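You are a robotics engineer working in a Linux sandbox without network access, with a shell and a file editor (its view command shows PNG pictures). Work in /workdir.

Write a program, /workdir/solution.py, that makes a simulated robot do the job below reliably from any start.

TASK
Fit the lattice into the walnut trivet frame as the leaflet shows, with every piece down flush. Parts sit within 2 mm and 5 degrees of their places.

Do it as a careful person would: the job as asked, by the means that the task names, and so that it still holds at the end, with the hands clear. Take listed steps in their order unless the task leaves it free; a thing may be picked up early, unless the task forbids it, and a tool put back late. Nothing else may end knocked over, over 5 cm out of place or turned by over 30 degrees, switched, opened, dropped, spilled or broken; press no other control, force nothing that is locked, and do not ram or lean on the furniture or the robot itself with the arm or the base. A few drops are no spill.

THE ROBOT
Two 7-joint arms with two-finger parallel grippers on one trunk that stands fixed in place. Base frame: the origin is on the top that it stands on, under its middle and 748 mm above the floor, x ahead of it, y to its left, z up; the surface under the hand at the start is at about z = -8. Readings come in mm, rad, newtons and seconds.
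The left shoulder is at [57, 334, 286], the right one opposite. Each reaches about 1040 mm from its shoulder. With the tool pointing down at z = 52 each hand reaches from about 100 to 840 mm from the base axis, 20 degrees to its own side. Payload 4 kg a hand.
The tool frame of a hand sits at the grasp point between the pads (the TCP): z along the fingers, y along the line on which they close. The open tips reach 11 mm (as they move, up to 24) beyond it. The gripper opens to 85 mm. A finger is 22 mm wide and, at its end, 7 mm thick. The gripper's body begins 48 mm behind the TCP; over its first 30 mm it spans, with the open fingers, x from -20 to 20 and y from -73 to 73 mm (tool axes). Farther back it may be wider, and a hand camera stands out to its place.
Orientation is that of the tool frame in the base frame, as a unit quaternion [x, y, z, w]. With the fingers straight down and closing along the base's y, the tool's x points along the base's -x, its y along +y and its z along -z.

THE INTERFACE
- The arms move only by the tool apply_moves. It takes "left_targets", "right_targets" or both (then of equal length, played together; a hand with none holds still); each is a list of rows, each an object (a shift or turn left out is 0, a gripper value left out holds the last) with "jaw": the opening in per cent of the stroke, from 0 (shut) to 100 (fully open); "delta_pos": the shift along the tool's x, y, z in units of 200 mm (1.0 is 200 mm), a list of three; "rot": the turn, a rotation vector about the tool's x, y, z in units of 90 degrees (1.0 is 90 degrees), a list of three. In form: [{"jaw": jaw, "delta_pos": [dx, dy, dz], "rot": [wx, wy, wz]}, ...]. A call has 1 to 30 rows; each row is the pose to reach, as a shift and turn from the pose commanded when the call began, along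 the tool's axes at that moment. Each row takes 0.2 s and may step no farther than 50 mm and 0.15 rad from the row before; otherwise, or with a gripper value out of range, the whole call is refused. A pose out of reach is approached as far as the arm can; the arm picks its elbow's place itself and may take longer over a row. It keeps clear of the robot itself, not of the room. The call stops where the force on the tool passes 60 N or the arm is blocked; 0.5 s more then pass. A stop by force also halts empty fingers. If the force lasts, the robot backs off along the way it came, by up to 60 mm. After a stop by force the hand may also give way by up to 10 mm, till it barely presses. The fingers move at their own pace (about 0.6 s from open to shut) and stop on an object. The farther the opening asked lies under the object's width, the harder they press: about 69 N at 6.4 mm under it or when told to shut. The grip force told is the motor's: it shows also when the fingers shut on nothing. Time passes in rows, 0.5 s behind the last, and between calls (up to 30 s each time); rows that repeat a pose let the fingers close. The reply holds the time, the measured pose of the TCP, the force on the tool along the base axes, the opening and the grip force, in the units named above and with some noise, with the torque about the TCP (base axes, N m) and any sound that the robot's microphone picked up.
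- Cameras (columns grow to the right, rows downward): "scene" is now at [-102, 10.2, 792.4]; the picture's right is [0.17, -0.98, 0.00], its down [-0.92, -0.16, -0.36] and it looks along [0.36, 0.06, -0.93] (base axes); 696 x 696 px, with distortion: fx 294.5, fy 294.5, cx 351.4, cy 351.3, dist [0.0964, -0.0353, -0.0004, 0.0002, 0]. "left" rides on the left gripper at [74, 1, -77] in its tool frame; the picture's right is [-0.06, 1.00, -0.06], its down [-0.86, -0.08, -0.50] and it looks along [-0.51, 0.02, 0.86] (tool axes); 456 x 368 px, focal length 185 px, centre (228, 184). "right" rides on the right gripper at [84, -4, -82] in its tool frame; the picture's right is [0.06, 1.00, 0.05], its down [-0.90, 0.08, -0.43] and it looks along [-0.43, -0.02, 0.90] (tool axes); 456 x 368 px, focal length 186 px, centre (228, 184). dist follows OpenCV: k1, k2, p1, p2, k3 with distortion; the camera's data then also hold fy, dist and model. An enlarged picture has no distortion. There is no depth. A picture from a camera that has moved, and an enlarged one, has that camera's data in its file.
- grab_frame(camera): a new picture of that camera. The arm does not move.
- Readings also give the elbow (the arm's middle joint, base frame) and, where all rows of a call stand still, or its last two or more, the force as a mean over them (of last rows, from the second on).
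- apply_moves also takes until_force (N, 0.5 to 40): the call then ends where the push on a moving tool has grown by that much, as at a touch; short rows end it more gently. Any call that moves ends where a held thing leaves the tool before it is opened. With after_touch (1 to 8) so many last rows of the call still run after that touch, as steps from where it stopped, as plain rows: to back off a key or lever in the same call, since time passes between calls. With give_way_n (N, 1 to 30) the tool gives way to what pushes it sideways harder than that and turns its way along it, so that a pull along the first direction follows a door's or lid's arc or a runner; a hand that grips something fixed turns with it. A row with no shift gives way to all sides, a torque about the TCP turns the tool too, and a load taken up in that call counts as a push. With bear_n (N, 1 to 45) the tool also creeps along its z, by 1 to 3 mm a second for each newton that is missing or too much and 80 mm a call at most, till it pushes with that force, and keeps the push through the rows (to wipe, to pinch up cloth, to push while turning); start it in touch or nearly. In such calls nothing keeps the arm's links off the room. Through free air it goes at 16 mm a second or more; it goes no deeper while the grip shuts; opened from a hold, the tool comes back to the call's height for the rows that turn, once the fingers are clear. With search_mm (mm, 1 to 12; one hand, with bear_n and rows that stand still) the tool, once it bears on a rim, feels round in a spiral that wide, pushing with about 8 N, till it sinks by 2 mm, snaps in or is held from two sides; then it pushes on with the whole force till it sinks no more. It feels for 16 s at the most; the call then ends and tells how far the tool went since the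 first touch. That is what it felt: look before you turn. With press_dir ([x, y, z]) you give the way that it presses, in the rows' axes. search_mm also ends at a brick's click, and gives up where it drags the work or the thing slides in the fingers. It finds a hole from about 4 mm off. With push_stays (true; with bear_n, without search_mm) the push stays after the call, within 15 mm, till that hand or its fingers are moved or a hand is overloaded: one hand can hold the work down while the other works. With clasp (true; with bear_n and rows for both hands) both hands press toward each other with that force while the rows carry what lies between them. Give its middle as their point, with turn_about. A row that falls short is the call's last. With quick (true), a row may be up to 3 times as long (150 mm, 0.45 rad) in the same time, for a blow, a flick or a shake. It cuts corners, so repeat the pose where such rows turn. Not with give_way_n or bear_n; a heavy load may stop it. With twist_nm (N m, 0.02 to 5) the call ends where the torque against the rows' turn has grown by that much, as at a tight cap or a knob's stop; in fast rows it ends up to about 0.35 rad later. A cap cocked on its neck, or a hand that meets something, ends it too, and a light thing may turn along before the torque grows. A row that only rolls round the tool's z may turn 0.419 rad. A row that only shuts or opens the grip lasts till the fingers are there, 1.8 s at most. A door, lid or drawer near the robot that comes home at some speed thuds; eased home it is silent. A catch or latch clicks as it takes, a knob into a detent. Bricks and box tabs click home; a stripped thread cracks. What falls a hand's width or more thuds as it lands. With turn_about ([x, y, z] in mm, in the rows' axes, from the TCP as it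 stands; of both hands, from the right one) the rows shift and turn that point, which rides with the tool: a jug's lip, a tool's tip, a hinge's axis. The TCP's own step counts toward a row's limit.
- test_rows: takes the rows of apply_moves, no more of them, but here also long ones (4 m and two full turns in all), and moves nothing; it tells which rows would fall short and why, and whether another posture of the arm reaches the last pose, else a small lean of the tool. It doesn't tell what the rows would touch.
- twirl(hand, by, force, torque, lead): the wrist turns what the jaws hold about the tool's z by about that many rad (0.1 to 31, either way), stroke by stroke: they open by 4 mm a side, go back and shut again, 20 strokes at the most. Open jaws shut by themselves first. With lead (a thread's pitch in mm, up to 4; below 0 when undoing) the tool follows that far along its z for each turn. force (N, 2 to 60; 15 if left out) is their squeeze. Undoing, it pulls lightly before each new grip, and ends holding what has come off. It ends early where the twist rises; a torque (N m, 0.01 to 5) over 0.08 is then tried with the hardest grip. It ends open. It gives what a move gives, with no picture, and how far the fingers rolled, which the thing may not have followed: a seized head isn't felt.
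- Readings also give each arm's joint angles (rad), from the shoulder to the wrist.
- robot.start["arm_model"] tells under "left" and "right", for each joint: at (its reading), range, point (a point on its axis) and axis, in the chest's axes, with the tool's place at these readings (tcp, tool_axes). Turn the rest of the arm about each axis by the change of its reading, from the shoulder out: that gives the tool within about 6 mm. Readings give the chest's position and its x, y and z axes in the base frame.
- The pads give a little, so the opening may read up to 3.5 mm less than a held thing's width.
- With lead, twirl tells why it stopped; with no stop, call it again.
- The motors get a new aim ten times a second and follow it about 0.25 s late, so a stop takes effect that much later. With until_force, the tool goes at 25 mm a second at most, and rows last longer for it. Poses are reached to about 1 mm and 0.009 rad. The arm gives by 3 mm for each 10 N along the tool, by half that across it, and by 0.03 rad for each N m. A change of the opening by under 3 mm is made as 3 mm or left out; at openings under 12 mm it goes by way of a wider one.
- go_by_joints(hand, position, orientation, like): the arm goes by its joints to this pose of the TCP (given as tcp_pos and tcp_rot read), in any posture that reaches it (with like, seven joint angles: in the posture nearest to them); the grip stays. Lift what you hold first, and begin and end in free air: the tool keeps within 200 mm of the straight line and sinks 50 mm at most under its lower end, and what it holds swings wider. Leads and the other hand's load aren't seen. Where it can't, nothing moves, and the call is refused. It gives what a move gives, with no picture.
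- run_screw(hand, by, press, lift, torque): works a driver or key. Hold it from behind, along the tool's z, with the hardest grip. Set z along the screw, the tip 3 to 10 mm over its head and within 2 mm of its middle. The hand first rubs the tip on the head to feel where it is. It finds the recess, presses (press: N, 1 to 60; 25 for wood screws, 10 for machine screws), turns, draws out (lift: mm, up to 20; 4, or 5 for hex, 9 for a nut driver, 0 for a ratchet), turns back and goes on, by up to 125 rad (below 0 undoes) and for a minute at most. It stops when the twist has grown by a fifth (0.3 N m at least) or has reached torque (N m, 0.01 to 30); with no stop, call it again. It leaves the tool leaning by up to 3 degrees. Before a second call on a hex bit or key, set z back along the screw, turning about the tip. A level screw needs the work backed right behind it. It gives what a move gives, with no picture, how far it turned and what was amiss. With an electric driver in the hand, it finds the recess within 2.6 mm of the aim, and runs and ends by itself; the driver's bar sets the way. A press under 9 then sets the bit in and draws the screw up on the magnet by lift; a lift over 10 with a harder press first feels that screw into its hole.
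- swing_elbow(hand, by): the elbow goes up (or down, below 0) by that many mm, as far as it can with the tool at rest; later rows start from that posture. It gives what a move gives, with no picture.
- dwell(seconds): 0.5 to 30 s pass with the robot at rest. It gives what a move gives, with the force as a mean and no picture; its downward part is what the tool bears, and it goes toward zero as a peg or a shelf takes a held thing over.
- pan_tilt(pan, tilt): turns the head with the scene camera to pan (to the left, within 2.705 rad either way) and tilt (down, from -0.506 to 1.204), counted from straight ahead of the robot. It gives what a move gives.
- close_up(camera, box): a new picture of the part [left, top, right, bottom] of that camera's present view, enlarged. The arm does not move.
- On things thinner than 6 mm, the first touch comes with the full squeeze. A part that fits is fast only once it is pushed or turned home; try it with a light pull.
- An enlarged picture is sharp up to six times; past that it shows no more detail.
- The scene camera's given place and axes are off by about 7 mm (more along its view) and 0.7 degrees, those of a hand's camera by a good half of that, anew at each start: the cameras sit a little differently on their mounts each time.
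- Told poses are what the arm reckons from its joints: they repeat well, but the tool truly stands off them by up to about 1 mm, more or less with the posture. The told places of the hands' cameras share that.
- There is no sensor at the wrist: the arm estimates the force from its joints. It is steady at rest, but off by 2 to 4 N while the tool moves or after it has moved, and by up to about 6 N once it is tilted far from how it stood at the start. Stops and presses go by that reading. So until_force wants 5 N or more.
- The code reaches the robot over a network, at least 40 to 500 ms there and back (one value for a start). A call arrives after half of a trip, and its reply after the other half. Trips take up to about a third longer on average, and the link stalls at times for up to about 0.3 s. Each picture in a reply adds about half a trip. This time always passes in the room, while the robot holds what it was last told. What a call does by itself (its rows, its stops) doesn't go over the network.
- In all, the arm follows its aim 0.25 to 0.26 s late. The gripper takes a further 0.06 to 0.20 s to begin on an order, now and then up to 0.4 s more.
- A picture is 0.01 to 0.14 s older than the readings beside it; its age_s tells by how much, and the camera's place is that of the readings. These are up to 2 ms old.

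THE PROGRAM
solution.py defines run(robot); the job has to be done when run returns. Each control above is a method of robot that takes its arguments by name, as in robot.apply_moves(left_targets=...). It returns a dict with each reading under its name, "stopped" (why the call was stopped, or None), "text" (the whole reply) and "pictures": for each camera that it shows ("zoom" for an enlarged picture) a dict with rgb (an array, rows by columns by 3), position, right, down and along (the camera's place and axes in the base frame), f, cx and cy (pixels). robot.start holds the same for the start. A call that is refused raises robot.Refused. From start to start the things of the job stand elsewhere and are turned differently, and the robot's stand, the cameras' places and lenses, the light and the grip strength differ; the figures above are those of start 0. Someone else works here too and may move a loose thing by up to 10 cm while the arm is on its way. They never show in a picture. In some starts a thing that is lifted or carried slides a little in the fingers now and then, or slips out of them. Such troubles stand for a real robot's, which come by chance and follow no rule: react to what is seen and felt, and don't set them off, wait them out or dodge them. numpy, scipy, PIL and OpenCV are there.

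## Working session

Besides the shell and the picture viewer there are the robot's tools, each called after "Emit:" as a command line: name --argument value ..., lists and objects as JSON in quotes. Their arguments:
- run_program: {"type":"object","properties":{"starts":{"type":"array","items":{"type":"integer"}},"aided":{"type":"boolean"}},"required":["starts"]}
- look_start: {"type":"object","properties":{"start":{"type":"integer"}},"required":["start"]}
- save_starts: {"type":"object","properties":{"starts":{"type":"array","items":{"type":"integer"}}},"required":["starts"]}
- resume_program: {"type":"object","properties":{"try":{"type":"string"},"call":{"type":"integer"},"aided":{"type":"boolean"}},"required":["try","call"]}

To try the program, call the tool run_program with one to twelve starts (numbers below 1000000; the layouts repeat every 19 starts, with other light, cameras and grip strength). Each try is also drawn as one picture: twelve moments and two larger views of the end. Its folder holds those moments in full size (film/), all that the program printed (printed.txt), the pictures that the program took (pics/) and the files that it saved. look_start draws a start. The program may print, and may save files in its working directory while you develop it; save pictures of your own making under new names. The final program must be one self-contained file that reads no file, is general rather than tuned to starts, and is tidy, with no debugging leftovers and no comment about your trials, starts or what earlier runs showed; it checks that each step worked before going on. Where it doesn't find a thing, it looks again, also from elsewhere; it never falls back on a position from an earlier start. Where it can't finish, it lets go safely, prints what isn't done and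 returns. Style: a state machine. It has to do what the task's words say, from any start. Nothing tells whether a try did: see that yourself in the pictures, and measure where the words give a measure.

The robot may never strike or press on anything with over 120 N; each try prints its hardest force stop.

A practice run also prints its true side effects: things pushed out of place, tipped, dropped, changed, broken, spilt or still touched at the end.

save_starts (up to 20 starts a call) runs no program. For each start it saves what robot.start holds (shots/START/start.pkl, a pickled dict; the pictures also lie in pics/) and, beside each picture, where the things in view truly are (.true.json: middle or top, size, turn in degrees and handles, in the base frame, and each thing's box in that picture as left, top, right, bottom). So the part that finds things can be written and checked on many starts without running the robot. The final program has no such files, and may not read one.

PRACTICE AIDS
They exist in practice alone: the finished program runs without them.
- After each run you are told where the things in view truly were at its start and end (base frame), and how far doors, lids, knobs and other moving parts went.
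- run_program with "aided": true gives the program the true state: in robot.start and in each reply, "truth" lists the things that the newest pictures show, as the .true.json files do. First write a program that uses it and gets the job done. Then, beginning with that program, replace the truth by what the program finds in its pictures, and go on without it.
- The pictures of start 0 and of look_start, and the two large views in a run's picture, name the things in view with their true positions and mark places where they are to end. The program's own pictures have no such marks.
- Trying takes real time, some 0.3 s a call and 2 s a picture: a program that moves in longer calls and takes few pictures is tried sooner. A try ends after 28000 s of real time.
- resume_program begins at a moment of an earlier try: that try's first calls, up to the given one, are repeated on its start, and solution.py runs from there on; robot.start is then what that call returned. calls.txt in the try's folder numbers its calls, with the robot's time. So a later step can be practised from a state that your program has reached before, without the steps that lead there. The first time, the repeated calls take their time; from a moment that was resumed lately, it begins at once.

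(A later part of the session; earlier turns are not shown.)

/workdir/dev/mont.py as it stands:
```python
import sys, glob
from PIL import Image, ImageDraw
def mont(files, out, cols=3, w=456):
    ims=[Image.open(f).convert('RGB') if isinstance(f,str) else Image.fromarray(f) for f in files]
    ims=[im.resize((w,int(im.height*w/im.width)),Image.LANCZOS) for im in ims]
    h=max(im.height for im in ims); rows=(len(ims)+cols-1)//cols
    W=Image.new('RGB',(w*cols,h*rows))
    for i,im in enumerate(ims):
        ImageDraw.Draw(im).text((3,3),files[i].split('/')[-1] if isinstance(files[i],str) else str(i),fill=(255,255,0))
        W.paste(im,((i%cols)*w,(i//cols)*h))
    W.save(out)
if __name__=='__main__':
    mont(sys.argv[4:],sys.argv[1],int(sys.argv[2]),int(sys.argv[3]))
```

```bash
cd /workdir && cat src/50_plan.py
```

```text
# ---------------------------------------------------------------- planning

HOVER = 62.0
RELEASE_OPENING = 13
HANDOVER_COST = 4.0
DETOURS = ((0, 0, 30), (0, 0, 80), (0, 0, 200), (60, 0, 0), (-60, 0, 10))


@dataclass(eq=False)
class Hold:
    """A way to hold a part: the tool's pose and the way out in the part's axes, and the width between the pads."""
    tool: np.ndarray
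    outward: np.ndarray
    width: float
    cost: float = 0.0
    to_ground: bool = False

    def backed_off(self, distance):
        return pose(distance * self.outward) @ self.tool

    @property
    def offset(self):
        return apply(self.tool, tip_reach(self.width) * EZ)[0]

    def giving_cost(self):
        """Low where it leaves the part's middle free for the other hand."""
        inward = max(self.tool[0, 2] * np.sign(self.offset), 0)
        return np.interp(abs(self.offset), (0, 28, 45), (2.5, 0.3, 0)) + 4 * inward


@functools.lru_cache(maxsize=None)
def holds_from(shape, face):
    """Holds from one of a part's four long faces; even faces are the narrow ones."""
    length, thick, height = shape.half
    top, width = (thick, 2 * height) if face % 2 else (height, 2 * thick)
    depths = ((2 * thick - 0.7, 0.0), (3.8, 1.5)) if face % 2 else ((10.0, 0.0), (7.5, 0.5), (5.5, 1.5))
    offsets = [x for x in (0, 7, 14, 22, 46, 60) if x < length - 14] + [length - 11]
    side, holds = turn(face * np.pi / 2 * EX), []
    for x, lean, flip, (depth, cost) in itertools.product(sorted({*offsets, *np.negative(offsets)}),
                                                          np.radians(range(-45, 46, 15)), (0.0, np.pi), depths):
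        if abs(x + PAD_HALF * np.sign(lean) * np.cos(lean)) < length - 3:
            tips = pose((x, 0, top - depth + PAD_HALF * abs(np.sin(lean)))) @ turn(lean * EY) @ turn(flip * EZ)
            holds.append(Hold(side @ tips @ FINGERS_DOWN @ pose(-tip_reach(width) * EZ), side[:3, 2], width,
                              cost + 1.2 * abs(lean) + 1.5 * lean ** 2 + 0.004 * abs(x), depth > 2 * top - 1))
    return holds


@dataclass(eq=False)
class Approach:
    """An arm's way to a hold on a part at some pose, with its posture a little way off."""
    cost: float
    arm: Arm = None
    hold: Hold = None
    target: np.ndarray = None
    q: np.ndarray = None
    opening: int = RELEASE_OPENING
    part: Body = None

    def __lt__(self, other):
        return self.cost < other.cost

    def __bool__(self):
        return bool(np.isfinite(self.cost))


NO_WAY = Approach(np.inf)


class Planner:
    """Finds holds, postures and routes that keep clear of what is known."""

    FAR = 25.0

    def __init__(self, rig, scene):
        self.rig, self.scene = rig, scene

    def obstacles(self, arm, other_q=None, without=None):
        other = arm.other
        return [*self.scene.things(without), MAST, *other.bulk(other_q), *([other.held()] if other.load else [])]

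    def distances(self, points, obstacles, reach):
        flat = points.reshape(-1, 3)
        found, low, high = np.full(len(flat), reach), flat.min(0), flat.max(0)
        for obstacle in obstacles:
            box = obstacle.corners(reach)
            if (box.min(0) < high).all() and (box.max(0) > low).all():
                near = np.flatnonzero(((flat > box.min(0)) & (flat < box.max(0))).all(1))
                spare = 6.0 * (obstacle is self.scene.leaflet)
                found[near] = np.minimum(found[near], obstacle.distance(flat[near]) - spare)
        return np.minimum(found, self.scene.table.elbow_room(flat)).reshape(points.shape[:-1])

    def hand_room(self, tools, opening, obstacles, load=None):
        """The least clearance of the hand and its load at each pose; bulkier pieces count as a little larger."""
        points = hand_points(round(opening))
        spare = np.interp(tip_reach(opening) - points[:, 2], (22, 55), (0, 5))
        if load:
            carried = np.concatenate([load.corners(), apply(load.pose, load.shape.points[::3])])
            points, spare = np.concatenate([points, carried]), np.pad(spare, (0, len(carried)))
        world = points @ tools[:, :3, :3].transpose(0, 2, 1) + tools[:, None, :3, 3]
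        above = world[..., 2] - self.scene.table_z + np.where(spare > 0, 0, 6)
        return (np.minimum(self.distances(world, obstacles, self.FAR), above) - spare).min(1)

    def arm_room(self, arm, q, obstacles):
        tools, joints, _ = arm.kinematics.forward(q)
        centres, radii = arm_balls(joints, tools)
        room = np.minimum(self.distances(centres, obstacles, 100.0), centres[..., 2] - self.scene.table_z) - radii
        return np.minimum(room[:, 8:].min(1), (arm.column.distance(centres[:, 19:]) - radii[19:]).min(1))

    def reach(self, arm, tools, offs, obstacles):
        """What it costs the arm to get from the poses offs to the tool poses, and its postures at offs."""
        costs, postures = np.full(len(tools), np.inf), np.zeros((len(tools), 7))
        for roll in (0.0, 0.9, -0.9):
            rest = np.flatnonzero(costs > 0.8)
            if not len(rest):
                break
            q, there = arm.kinematics.postures(tools[rest], roll)
            q_off, near = arm.kinematics.solve(offs[rest], q)
            room = np.minimum(self.arm_room(arm, q, obstacles), self.arm_room(arm, q_off, obstacles))
            slack = np.minimum(arm.kinematics.slack(q), arm.kinematics.slack(q_off))
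            cost = 0.5 * abs(roll) + 5 * np.maximum(0.25 - slack, 0) + 0.05 * np.maximum(20 - room, 0)
            cost += 3 * np.maximum(0.3 - np.abs(q[:, 5]), 0) + 2 * np.maximum(np.abs(q_off[:, 4]) - 1.7, 0)
            cost += 0.06 * np.abs(q_off - arm.q).max(1)
            usable = there & near & (room > 0) & (slack > 0.04) & (np.abs(q - q_off).max(1) < 0.7)
            better = usable & (cost < costs[rest])
            costs[rest[better]], postures[rest[better]] = cost[better], q_off[better]
        return costs, postures

    def clear_posture(self, arm, tools, costs):
        """The posture for the best of the tool poses that leave the hand room all round; None if there is none."""
        obstacles = self.obstacles(arm)
        effort, postures = self.reach(arm, tools, tools, obstacles)
        effort[self.hand_room(tools, FULL_OPENING, [*obstacles, arm.column]) < 18] = np.inf
        return postures[np.argmin(costs + effort)] if np.isfinite(effort).any() else None

    def viewpoint(self, arm, eye, target):
        """A posture in which the hand's camera looks past the fingers at the target, from near the eye."""
        steps, tools, costs = np.arange(-300, 301, 60), [], []
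        for shift, yaw in itertools.product(block(steps, steps, (0,)), np.radians(range(-120, 181, 60))):
            axes = (tool_down(eye, np.pi + yaw) @ arm.mount)[:3, :3]
            tilt = Rotation.align_vectors([target - eye - shift], [axes @ (0, -0.2, 1)])[0]
            tools.append(pose(eye + shift, tilt.as_matrix() @ axes) @ inv(arm.mount))
            costs.append(np.linalg.norm(shift) / 100 + 0.5 * abs(yaw) + tilt.magnitude())
        tools = np.array(tools)
        wall = self.scene.table.elbow_room(tools[:, :3, 3] - 200 * tools[:, :3, 2])
        return self.clear_posture(arm, tools, costs + 0.05 * np.maximum(130 - wall, 0))

    def lookout(self, arm):
        """A posture out of the way, from which the hand's camera overlooks the arm's side of the table."""
        spots = self.scene.table.spots(np.linspace(-0.9, 0.9, 19), np.linspace(-0.9, 0.9, 13))
        own = (SIDE[arm.hand] * spots[:, 1] > 0) & (np.linalg.norm(spots, axis=1) < 1000)
        return self.viewpoint(arm, np.array([490.0, SIDE[arm.hand] * 550, 490]), spots[own].mean(0))

    def seatings(self, arm, holds, seat):
        """For each hold, the best way for the arm to bring the part to its seat."""
        best, obstacles = [NO_WAY] * len(holds), [*self.scene.fixtures(), MAST, *arm.other.bulk(arm.other.rest)]
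        for target in seat.poses(self.scene.frame.pose):
            tools = raised(target @ np.array([hold.tool for hold in holds]), 14.0)
            upright = np.flatnonzero((tools[:, 2, 2] < -0.55) & (np.abs(tools[:, 2, 1]) < 0.3))
            if len(upright):
                costs, postures = self.reach(arm, tools[upright], raised(tools[upright], HOVER - 14), obstacles)
                costs[self.hand_room(tools[upright], RELEASE_OPENING, [*obstacles[1:], arm.column]) < 2] = np.inf
                for i, cost, q in zip(upright, costs, postures):
                    share = abs(holds[i].offset) / self.scene.kit.parts[seat.kind].half[0]
                    best[i] = min(best[i], Approach(cost + share + 3 * share ** 2, arm, holds[i], target, q))
        return best

    def onward_costs(self, arm, holds, seat):
        """For each hold, what it costs to get the part from there to its seat, if need be through the other hand."""
        if seat is None:
            return np.array([0.02 * abs(hold.offset) for hold in holds])
        shape = self.scene.kit.parts[seat.kind]
        plain = [hold for face in (0, 2) for hold in holds_from(shape, face)
                 if hold.cost < 1.2 and abs(hold.offset) < 1]
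        relay = min(way.cost + hold.cost for way, hold in zip(self.seatings(arm.other, plain, seat), plain))
        relay = HANDOVER_COST + min(relay, HANDOVER_COST)
        upside_down = [seat.kind != "cherry" and hold.outward @ seat.pose[2, :3] < -0.5 for hold in holds]
        return np.minimum([way.cost for way in self.seatings(arm, holds, seat)],
                          [relay + hold.giving_cost() + 5 * wrong for hold, wrong in zip(holds, upside_down)])

    def pickup(self, arm, part, seat, shunned, shift=(0, 0, 0)):
        """The best way for the arm to pick the part up. Pads that close on its faces also roll it a little."""
        best = NO_WAY
        obstacles = self.obstacles(arm, arm.other.rest, part)
        for roll, face in itertools.product(np.radians((0, 14, -14, 28, -28)), range(4)):
            target, extra = pose(shift) @ part.pose @ turn(roll * EX), 9 * abs(roll)
            holds = holds_from(part.shape, face)
            if extra > best.cost or (roll and face % 2) or (target[:3, :3] @ holds[0].outward)[2] < 0.6:
                continue
            tools = target @ np.array([hold.tool for hold in holds])
            lift = pose(HOVER * target[:3, :3] @ holds[0].outward)
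            costs, postures = self.reach(arm, tools, lift @ tools, obstacles)
            costs += extra + np.array([hold.cost for hold in holds]) + self.onward_costs(arm, holds, seat)
            for hand, tool in shunned:
                apart = np.linalg.norm((tools - tool)[:, :3, 3], axis=1)
                alike = (apart < 12) & (tools[:, :3, 0] @ tool[:3, 0] > 0.9)
                costs += (hand == arm.hand) * (0.7 * (apart < 100) + 2.5 * alike)
            for i in np.argsort(costs):
                if costs[i] >= best.cost:
                    break
                shut = raised(tools[[i]], 1.5 * holds[i].to_ground)
                if self.hand_room(shut, holds[i].width, self.scene.fixtures())[0] < 0.6:
                    continue
                way = np.array(between(tools[i], lift @ tools[i], (0, 0.15, 0.5, 1)))
                for play, cost in ((14, 0.0), (7, 0.6)):
                    opening = max(round(holds[i].width + play + 12 * abs(roll)), RELEASE_OPENING)
                    room = self.hand_room(way, opening, [*obstacles, arm.column]).min()
                    if room > 0.4:
                        cost += costs[i] + 0.35 * max(4 - room, 0)
                        best = min(best, Approach(cost, arm, holds[i], target, postures[i], opening, part))
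        return best

    def fingertip(self, arm, points, part):
        """The best way to set one finger's tip on each of the points in turn; its target is the first tool pose."""
        yaws = heading(part.pose) + np.arange(8) * np.pi / 4
        options = list(itertools.product(yaws, (0.0, 0.25, -0.25, 0.55, -0.55), (1, -1)))
        tip = np.array([PAD_HALF, (RELEASE_OPENING + FINGER_THICK) / 2, -tip_reach(RELEASE_OPENING)])
        tools = np.array([[tool_down(point, yaw) @ turn(lean * EY) @ pose(tip * (np.sign(lean), finger, 1))
                           for yaw, lean, finger in options] for point in points])
        obstacles = self.obstacles(arm, arm.other.rest, part)
        costs = np.array([4 * abs(lean) for _, lean, _ in options])
        for stage in tools[::-1]:
            cost, postures = self.reach(arm, stage, raised(stage, 30.0), obstacles)
            room = self.hand_room(raised(stage, 2.0), RELEASE_OPENING, [*obstacles, arm.column])
            costs += np.where(room > 1, cost + 0.1 * np.maximum(5 - room, 0), np.inf)
        best = costs.argmin()
        return Approach(costs[best], arm, None, tools[0, best], postures[best], part=part)

    def drag(self, part, seat):
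        """A way to draw a hemmed-in part, by a finger on its top, to where it can be picked up; and the shift."""
        arms, along = self.rig.arms.values(), unit(part.pose[:3, 0] * (1, 1, 0))
        obstacles = [*self.scene.things(part), MAST, *(arm.column for arm in arms)]
        outline = apply(part.pose, part.shape.points) + 1.5 * EZ
        beside = part.centre + block((-28, 0, 28), (-36, -26, -16, 16, 26, 36), (0,)) @ [along, np.cross(EZ, along), EZ]
        headings = np.radians([*np.arange(0, 360, 22.5), -4, 4, 176, 184])
        shifts = np.array([d * rot(angle * EZ) @ along for d in (20, 35, 60, 100, 150, 220) for angle in headings])
        rooms = self.distances(outline + np.linspace(0, shifts, 16)[:, :, None], obstacles, self.FAR).min(2)
        shifts = shifts[rooms.min(0) > min(rooms[0, 0], 0.0) - 0.6]
        if not len(shifts):
            return NO_WAY, None
        merit = (self.distances(beside + shifts[:, None], obstacles, self.FAR) > 1).mean(1)
        merit -= np.linalg.norm(shifts, axis=1) / 400
        top, first = part.centre + np.abs(part.pose[2, 1:3]) @ part.shape.half[1:] * EZ, None
        for shift in shifts[np.argsort(-merit)[:24]]:
            if self.scene.table.holds(top + shift) \
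                    and (way := min(self.fingertip(arm, np.linspace(top, top + shift, 4), part) for arm in arms)):
                if any(self.pickup(arm, part, seat, [], shift) for arm in arms):
                    return way, shift
                first = first or (way, shift)
        return first or (NO_WAY, None)

    def free_spot(self, arm):
        """The best way to set the arm's load down on a clear part of the table."""
        random, half, grip = np.random.default_rng(0), arm.load.shape.half, arm.grip
        upright = turn(np.arctan2(grip.outward[1], grip.outward[2]) * EX)
        height = self.scene.table_z + np.abs(grip.outward) @ half
        targets = np.array([pose((x, y, height)) @ turn(yaw * EZ) @ upright
                            for x, y, yaw in random.uniform((150, -520, -np.pi), (620, 520, np.pi), (600, 3))])
        tools, obstacles = targets @ grip.tool, self.obstacles(arm)
        costs, postures = self.reach(arm, tools, raised(tools, HOVER), obstacles)
        costs += 0.05 * (half[0] + 40 - self.distances(targets[:, :3, 3], [*obstacles, arm.column], half[0] + 40))
        costs += 0.001 * (np.abs(targets[:, 1, 3]) + np.linalg.norm((tools - arm.tool)[:, :3, 3], axis=1))
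        for i in np.argsort(costs)[:80]:
            room = self.hand_room(raised(tools[[i]], 5), grip.width + 10, [*obstacles, arm.column], arm.load)[0]
            if room > 5 and self.scene.table.holds(targets[i, :3, 3]):
                return Approach(costs[i], arm, grip, targets[i], postures[i])
        return NO_WAY

    def rooms(self, arm, q, obstacles):
        """The clearance of the arm, and that of the hand with its load, in each of the postures."""
        tools = arm.kinematics.forward(q)[0]
        return np.array([self.arm_room(arm, q, obstacles),
                         self.hand_room(tools, arm.opening, [*obstacles, arm.column], arm.load)])

    def way_up(self, arm, height):
        """The clearest pose straight above the hand, up to the given height."""
        tools = np.array([raised(arm.aim, rise) for rise in np.linspace(max(height - arm.aim[2, 3], 0), 0, 12)])
        return tools[self.hand_room(tools, arm.opening, self.obstacles(arm), arm.load).clip(None, 8).argmax()]

    def passable(self, arm, a, b, obstacles, margin):
        """Whether the swing from one posture to another keeps clear; near its ends it may be as close as they are."""
        q = np.linspace(a, b, 3 + int(np.abs((b - a) * (1, 1, 1, 1, 0.6, 0.6, 0.3)).max() / 0.03))
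        path = arm.kinematics.forward(q)[0][:, :3, 3]
        astray = np.linalg.norm(path - np.linspace(path[0], path[-1], len(q)), axis=1).max()
        if astray > 180 or path[:, 2].min() < path[[0, -1], 2].min() - 40:
            return False
        rooms = self.rooms(arm, q, obstacles)
        excused = [rooms[:, [end]] - 1 + 0.15 * np.maximum(np.linalg.norm(path - path[end], axis=1) - 70, 0)
                   for end in (0, -1)]
        return bool((rooms >= np.minimum(np.minimum(*excused), margin)).all())

    def waypoints(self, arm, goal, obstacles):
        """Clear postures near the start, the goal and their middle, and ahead of the robot."""
        kinematics, side = arm.kinematics, SIDE[arm.hand]
        seeds = np.repeat(np.linspace(arm.q, goal, 3), len(DETOURS), axis=0)
        tools = kinematics.forward(seeds)[0]
        tools[:, :3, 3] += np.tile(DETOURS, (3, 1))
        near, found = kinematics.solve(tools, seeds)
        ahead = np.array([tool_down(place, np.pi) for place in ((380, side * 300, 330), (300, side * 60, 200))])
        neutral = [np.append(q[:6], spin) for q in kinematics.postures(ahead, 0.0)[0] for spin in (arm.q[6], goal[6])]
        postures = np.array([*near[found], *neutral])
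        over_table = self.scene.table.holds(kinematics.forward(postures)[0][:, :3, 3], 60) | (arm.load is None)
        return postures[over_table & (self.rooms(arm, postures, obstacles).min(0) > 6)]

    def route(self, arm, goal, barred=()):
        """Postures to go through on the way to the goal posture; None if there is no clear way."""
        obstacles = self.obstacles(arm)
        nodes = [arm.q, goal, *self.waypoints(arm, goal, obstacles)]
        return self.connect(arm, nodes, obstacles, barred, 12.0) or self.connect(arm, nodes, obstacles, barred, 6.0)

    def connect(self, arm, nodes, obstacles, barred, margin):
        """The shortest chain of postures from the first to the second that keeps the margin."""
        queue, seen = [(0.0, (0,))], set()
        while queue:
            cost, chain = heapq.heappop(queue)
            leg = [nodes[i] for i in chain[-2:]]
            if chain[-1] in seen or any(np.abs(np.subtract(leg, bar)).max() < 0.08 for bar in barred) \
                    or (len(leg) == 2 and not self.passable(arm, *leg, obstacles, margin)):
                continue
            if chain[-1] == 1:
                return [nodes[i] for i in chain[1:]]
            seen.add(chain[-1])
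            for i, node in enumerate(nodes):
                heapq.heappush(queue, (cost + 0.4 + np.abs(node - leg[-1]).max(), (*chain, i)))
        return None

    def handover(self, giver, seat, shunned):
        """The giver's and the taker's ways to a place where the part can change hands."""
        taker, shape, grip = giver.other, giver.load.shape, giver.grip
        holds = [hold for face in range(4) for hold in holds_from(shape, face)]
        costs = self.onward_costs(taker, holds, seat)
        costs += [hold.cost + 0.5 * abs(hold.outward @ grip.outward) for hold in holds]
        width, tries = round(grip.width), 0
        leaving = np.concatenate([apply(grip.backed_off(d), hand_points(width + 10)) for d in (0, 10, 25, 45)])
        staying = Body(hand_shape(width), grip.tool)
        for hold in (holds[i] for i in np.argsort(costs) if holds[i] not in shunned):
            if abs(hold.offset - grip.offset) < 25:
                continue
            opening = round(hold.width + 12)
            coming = np.concatenate([apply(hold.backed_off(d), hand_points(opening)) for d in (0, 10, 25, 45)])
            if min(staying.distance(coming).min(), Body(hand_shape(opening), hold.tool).distance(leaving).min()) < 3.5:
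                continue
            if (ways := self.meeting(giver, hold, opening, len(shunned))) or (tries := tries + 1) > 12:
                return ways
        return None

    def meeting(self, giver, hold, opening, attempt):
        """A pose of the part, low over the table, at which both hands have room for their holds."""
        random, count, grip = np.random.default_rng(attempt), 1200, giver.grip
        across = unit(grip.tool[:3, 2] - hold.tool[:3, 2] + 0.01 * (hold.offset - grip.offset) * EX)
        level = Rotation.align_vectors([-SIDE[giver.hand] * EY], [across])[0]
        turns = Rotation.from_euler("yxz", random.uniform(-1, 1, (4 * count, 3)) * (np.pi, 0.3, 0.8)) * level
        sag = np.maximum(turns.apply(grip.tool[:3, 2])[:, 2], turns.apply(hold.tool[:3, 2])[:, 2])
        chosen = np.argsort(sag)[:count]
        targets = np.tile(np.eye(4), (count, 1, 1))
        targets[:, :3, :3] = turns[chosen].as_matrix()
        targets[:, :3, 3] = random.uniform((200, -260, 85), (600, 260, 260), (count, 3)) + self.scene.table_z * EZ
        over_work = np.linalg.norm(targets[:, :2, 3] - self.scene.frame.centre[:2], axis=1) < 150
        costs = sag[chosen] + 0.008 * targets[:, 2, 3] + 0.5 * over_work
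        obstacles, columns = [*self.scene.things(), MAST], [arm.column for arm in self.rig.arms.values()]
        sides, postures = ((giver, grip, 0.0), (giver.other, hold, HOVER)), []
        for arm, way, off in sides:
            cost, q = self.reach(arm, targets @ way.backed_off(HOVER - off), targets @ way.backed_off(off), obstacles)
            costs += cost
            postures.append(q)
        for i in np.argsort(costs)[:min(60, np.isfinite(costs).sum())]:
            corners = giver.load.at(targets[i]).corners()
            hands = np.array([targets[i] @ way.backed_off(d) for way in (grip, hold) for d in (0, HOVER)])
            room = min(self.hand_room(hands, 30, obstacles + columns).min(),
                       self.distances(corners, obstacles, self.FAR).min(),
                       corners[:, 2].min() - self.scene.table_z - 50)
            if room > 15 and self.arm_room(giver, postures[0][i], giver.other.bulk(postures[1][i]))[0] > 25:
                return [Approach(costs[i], arm, way, targets[i], q[i], opening)
                        for (arm, way, _), q in zip(sides, postures)]
        return None
```

View /tmp/end036.png

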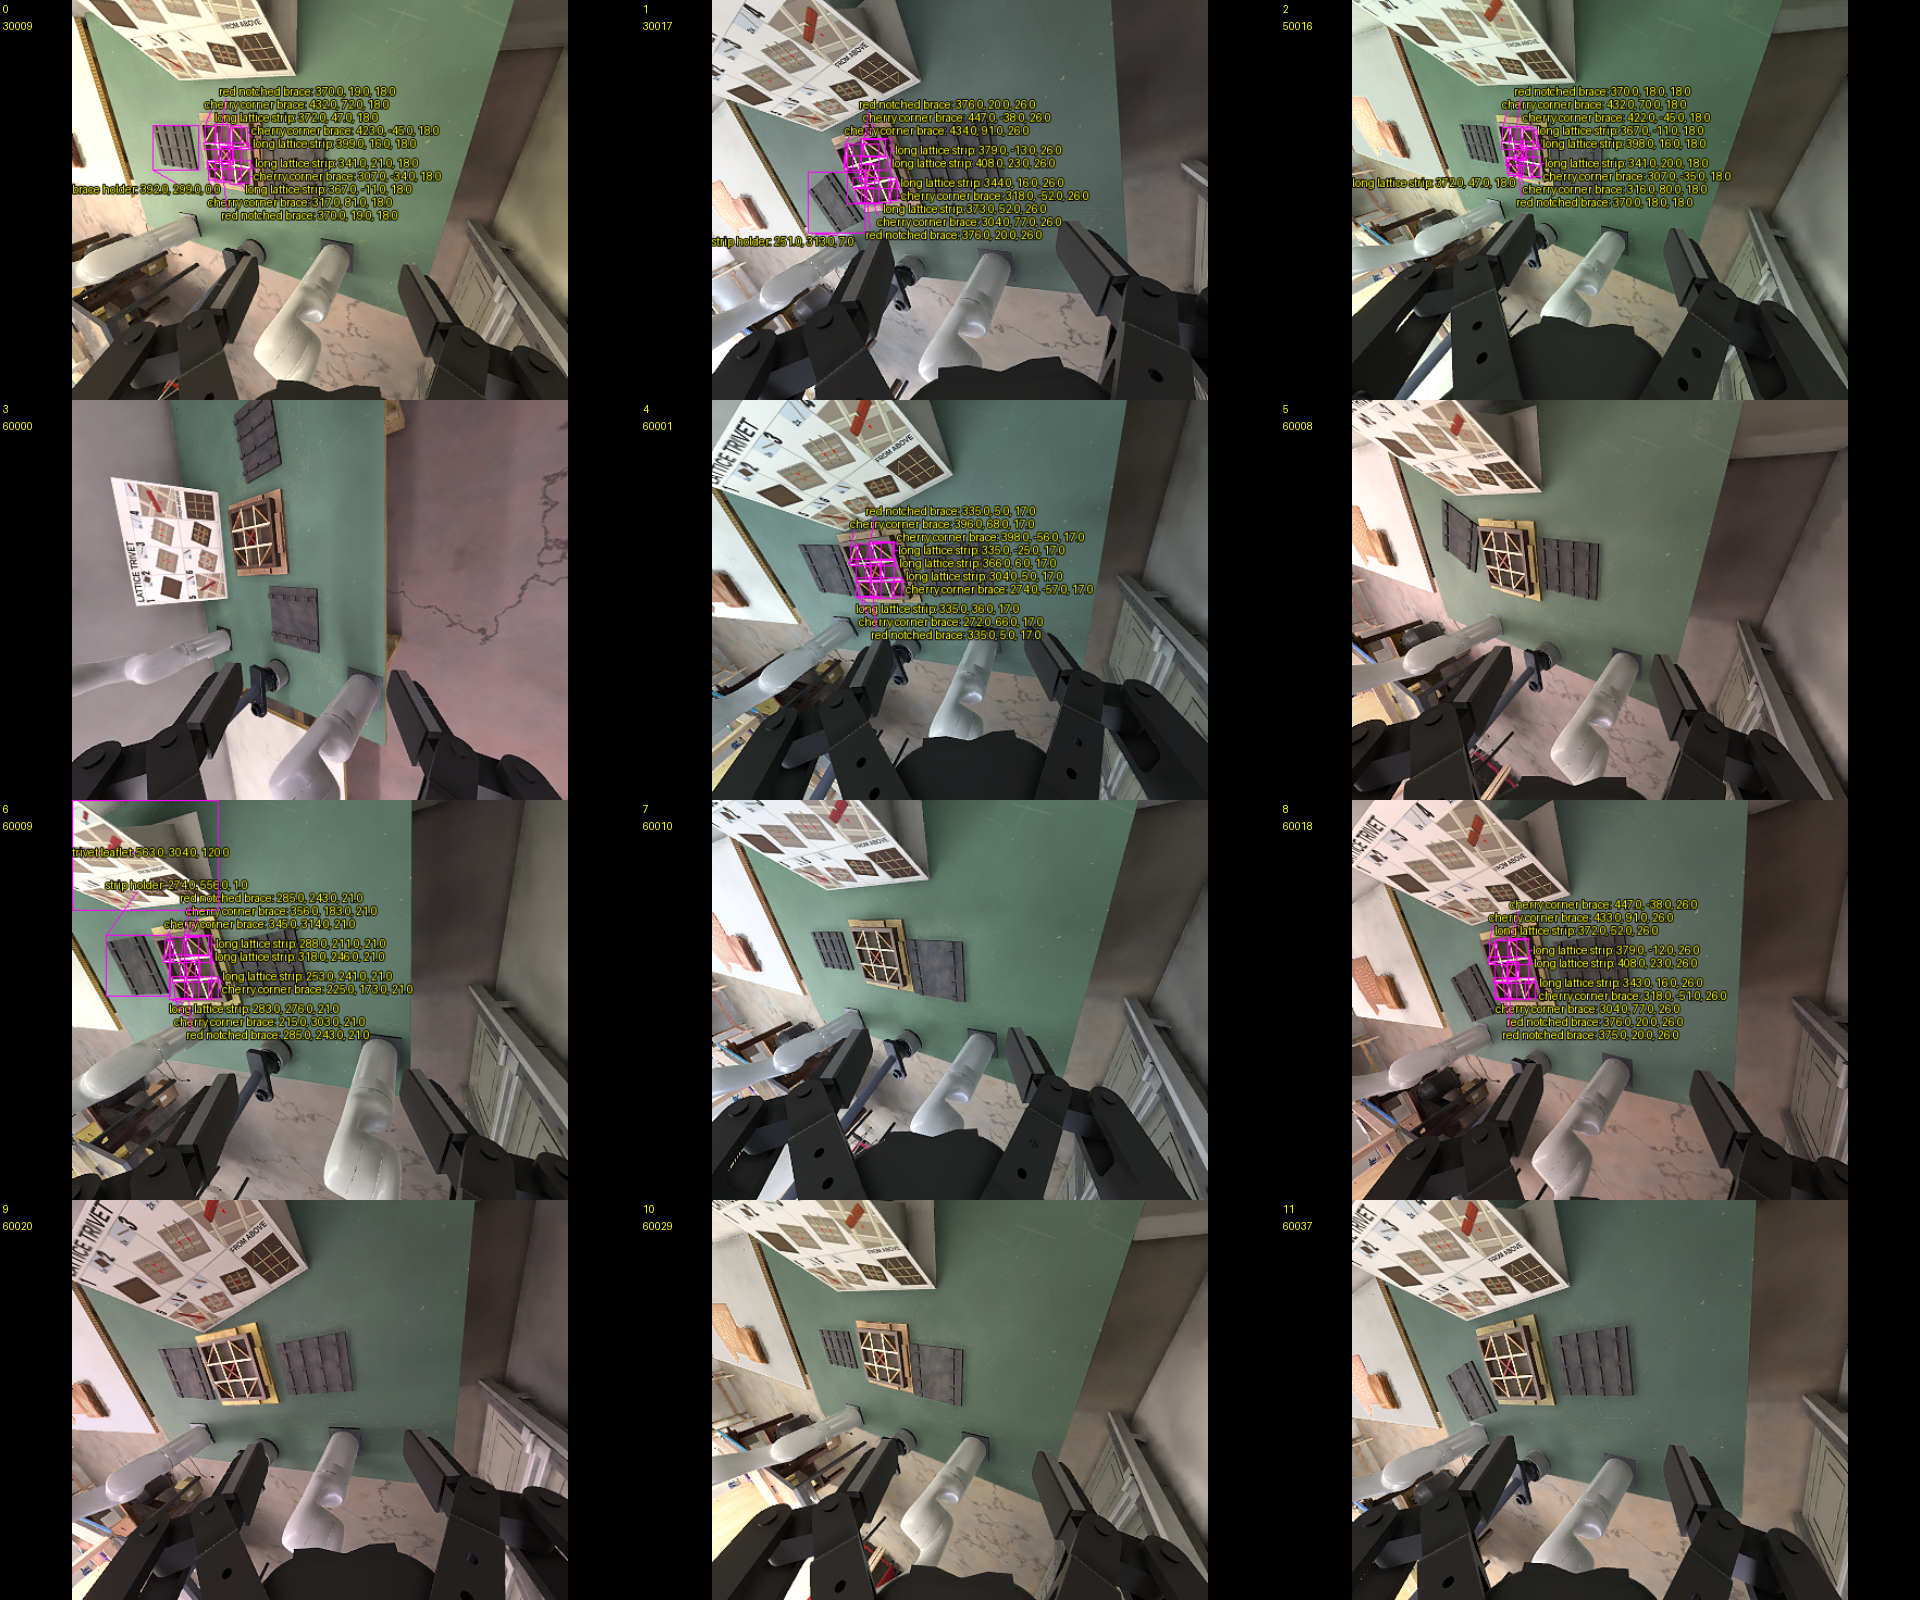

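```bash
cd /workdir && python3 dev/mont.py /tmp/m.png 1 1500 runs/036_start60029/n112_load.jpg runs/036_start60029/n113_load.jpg runs/036_start60029/n114_load.jpg; grep -n -B12 -A22 'slipped' runs/036_start60010/o.txt | cut -c1-200; grep -n -B8 -A14 'slipped' runs/036_start50016/o.txt | cut -c1-200
```

```text
179-  110 pre 0.85 <0.3 0.1 0.2|-0.1 -0.1 -0.1> F [-0.  0.  0.] w 32.5
180-  111 at <-0.0 -0.1 0.8|-0.1 0.2 0.1> F [-0.  1.  1.] w 32.5
181-INSPECT t=627
182-  112 load 0.73 1 0.00 <-0.4 -0.4 0.4|0.0 -0.3 -0.1> F [-1.  1. -0.] w 17.7
183-HAND_OVER t=627
184-  113 meet <481.7 253.0 93.7|132.7 -27.4 -35.5> <-13.2 -0.0 -24.8|23.5 0.0 178.5> <26.0 22.5 -0.5|89.9 0.3 0.1> F [-1.  1. -0.] w 17.7
185-  114 load 0.79 1 0.00 <0.1 -1.1 0.0|0.1 -0.1 2.9> F [-1.  0. -1.] w 17.7
186-  115 both [-1.2  0.5 -0.6] F [-1. -2.  2.] w 5.7
187-INSPECT t=661
188-  116 load 0.80 1 0.00 <0.1 0.4 0.3|-0.0 0.1 -0.1> F [-1. -2.  2.] w 5.7
189-INSERT t=661
190-     go_by_joints ['stopped (left hand): the held thing left the tool; the commanded pose is now the measured one']
191:  !! Setback('the part slipped out of the fingers') 
192-RECOVER t=664
193-SURVEY t=666
194-  117 survey [0.8  0.72 0.76] 1 F [-0. -1. -1.] w 84.8
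195-  parts c[427 165  -5]
196-  cpu 18
197-CHOOSE t=676
198-  -> near right corner brace left [427. 165.  -5.] cost 5.5 off 25 lean -0 w 18 open 25
199-PICK t=676
200-  119 pre 0.81 <-0.1 0.3 -0.0|-0.3 -0.1 0.0> F [-1. -2.  0.] w 24.7
201-  120 at <-0.2 -0.0 0.1|-0.0 -0.2 0.3> F [ 0. -2.  2.] w 25.2
202-INSPECT t=715
203-  121 load 0.85 1 0.00 <-0.1 -0.2 -0.1|-0.2 0.1 0.3> F [-1. -1.  1.] w 17.7
204-HAND_OVER t=715
205-  122 meet <294.9 -198.2 80.2|-15.5 -162.3 -74.7> <-13.2 -0.0 -24.8|-0.0 15.0 0.0> <25.7 22.1 0.4|0.7 127.5 -126.9> F [-1. -1.  1.] w 17.7
206-  123 load 0.87 1 0.00 <-0.2 -1.4 -0.0|-0.0 -0.0 2.5> F [-0. -0.  2.] w 17.7
207-  124 both [-0.6  0.2  2.3] F [-1. -0. -1.] w 5.7
208-INSPECT t=747
209-  125 load 0.76 1 0.00 <-0.4 0.4 0.5|0.1 -0.4 -0.3> F [-0.  0. -1.] w 5.7
210-INSERT t=747
211-  126 frame [0.84 0.73 0.71] <-0.6 0.2 0.2|0.1 0.1 -0.3> F [-1.  2.  1.] w 5.7
212-  127 load 0.82 1 0.00 <0.3 -0.2 -0.7|0.2 0.4 -0.0> F [-1.  2.  1.] w 5.7
213-  128 down True <1.3 0.0 -4.8|0.0 0.0 0.0> <1.7 0.0 -4.7|-0.1 0.2 -0.1> F [0. 2. 1.] w 5.7
95-  059 frame [0.81 0.75] <-0.6 0.3 -0.1|0.0 -0.2 -0.0> F [-0.  0. -1.] w 12.9
96-  060 seated 0.77 0.10 <0.2 0.3 0.1|-0.0 0.1 0.4> F [-0.  0. -1.] w 12.9
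97-CHOOSE t=332
98-  -> upper red brace right [343. 350.  10.] cost 0.6 off 0 lean -15 w 6 open 20
99-PICK t=332
100-  061 pre 0.89 <0.4 0.4 0.2|0.2 0.1 0.1> F [ 1. -1.  1.] w 20.1
101-  062 at <-0.2 -0.3 -0.7|0.1 0.0 -0.2> F [ 0. -0.  0.] w 20.1
102-     apply_moves ['stopped in row 5 (right hand): the held thing left the tool; the commanded pose is now the measured one']
103:  !! Setback('the part slipped out of the fingers') 
104-RECOVER t=346
105-SURVEY t=349
106-  063 survey [0.83 0.79 0.75] 5 F [-1. -0. -2.] w 85.1
107-  parts c[ 153 -230    2] r[343 349  10] c[ 292 -367    2] c[499 -98  -4] c[ 431 -197   -4]
108-  cpu 16
109-CHOOSE t=361
110-  -> upper red brace left [343. 349.  10.] cost 0.8 off 0 lean 15 w 6 open 20
111-PICK t=361
112-  065 pre 0.86 <-0.4 -0.0 0.2|0.3 0.4 0.0> F [-0. -0.  1.] w 20.1
113-  066 at <-0.3 -0.8 0.1|-0.1 0.2 -0.1> F [ 0. -1.  1.] w 20.1
114-INSPECT t=393
115-  067 load 0.77 1 1.35 <0.5 -0.3 -1.0|-0.4 0.2 -0.3> F [ 1.  0. -0.] w 5.6
116-INSERT t=393
117-  068 frame [0.81 0.73 0.72] <-0.2 0.3 0.1|0.0 -0.0 -0.0> F [2. 0. 1.] w 5.6
```

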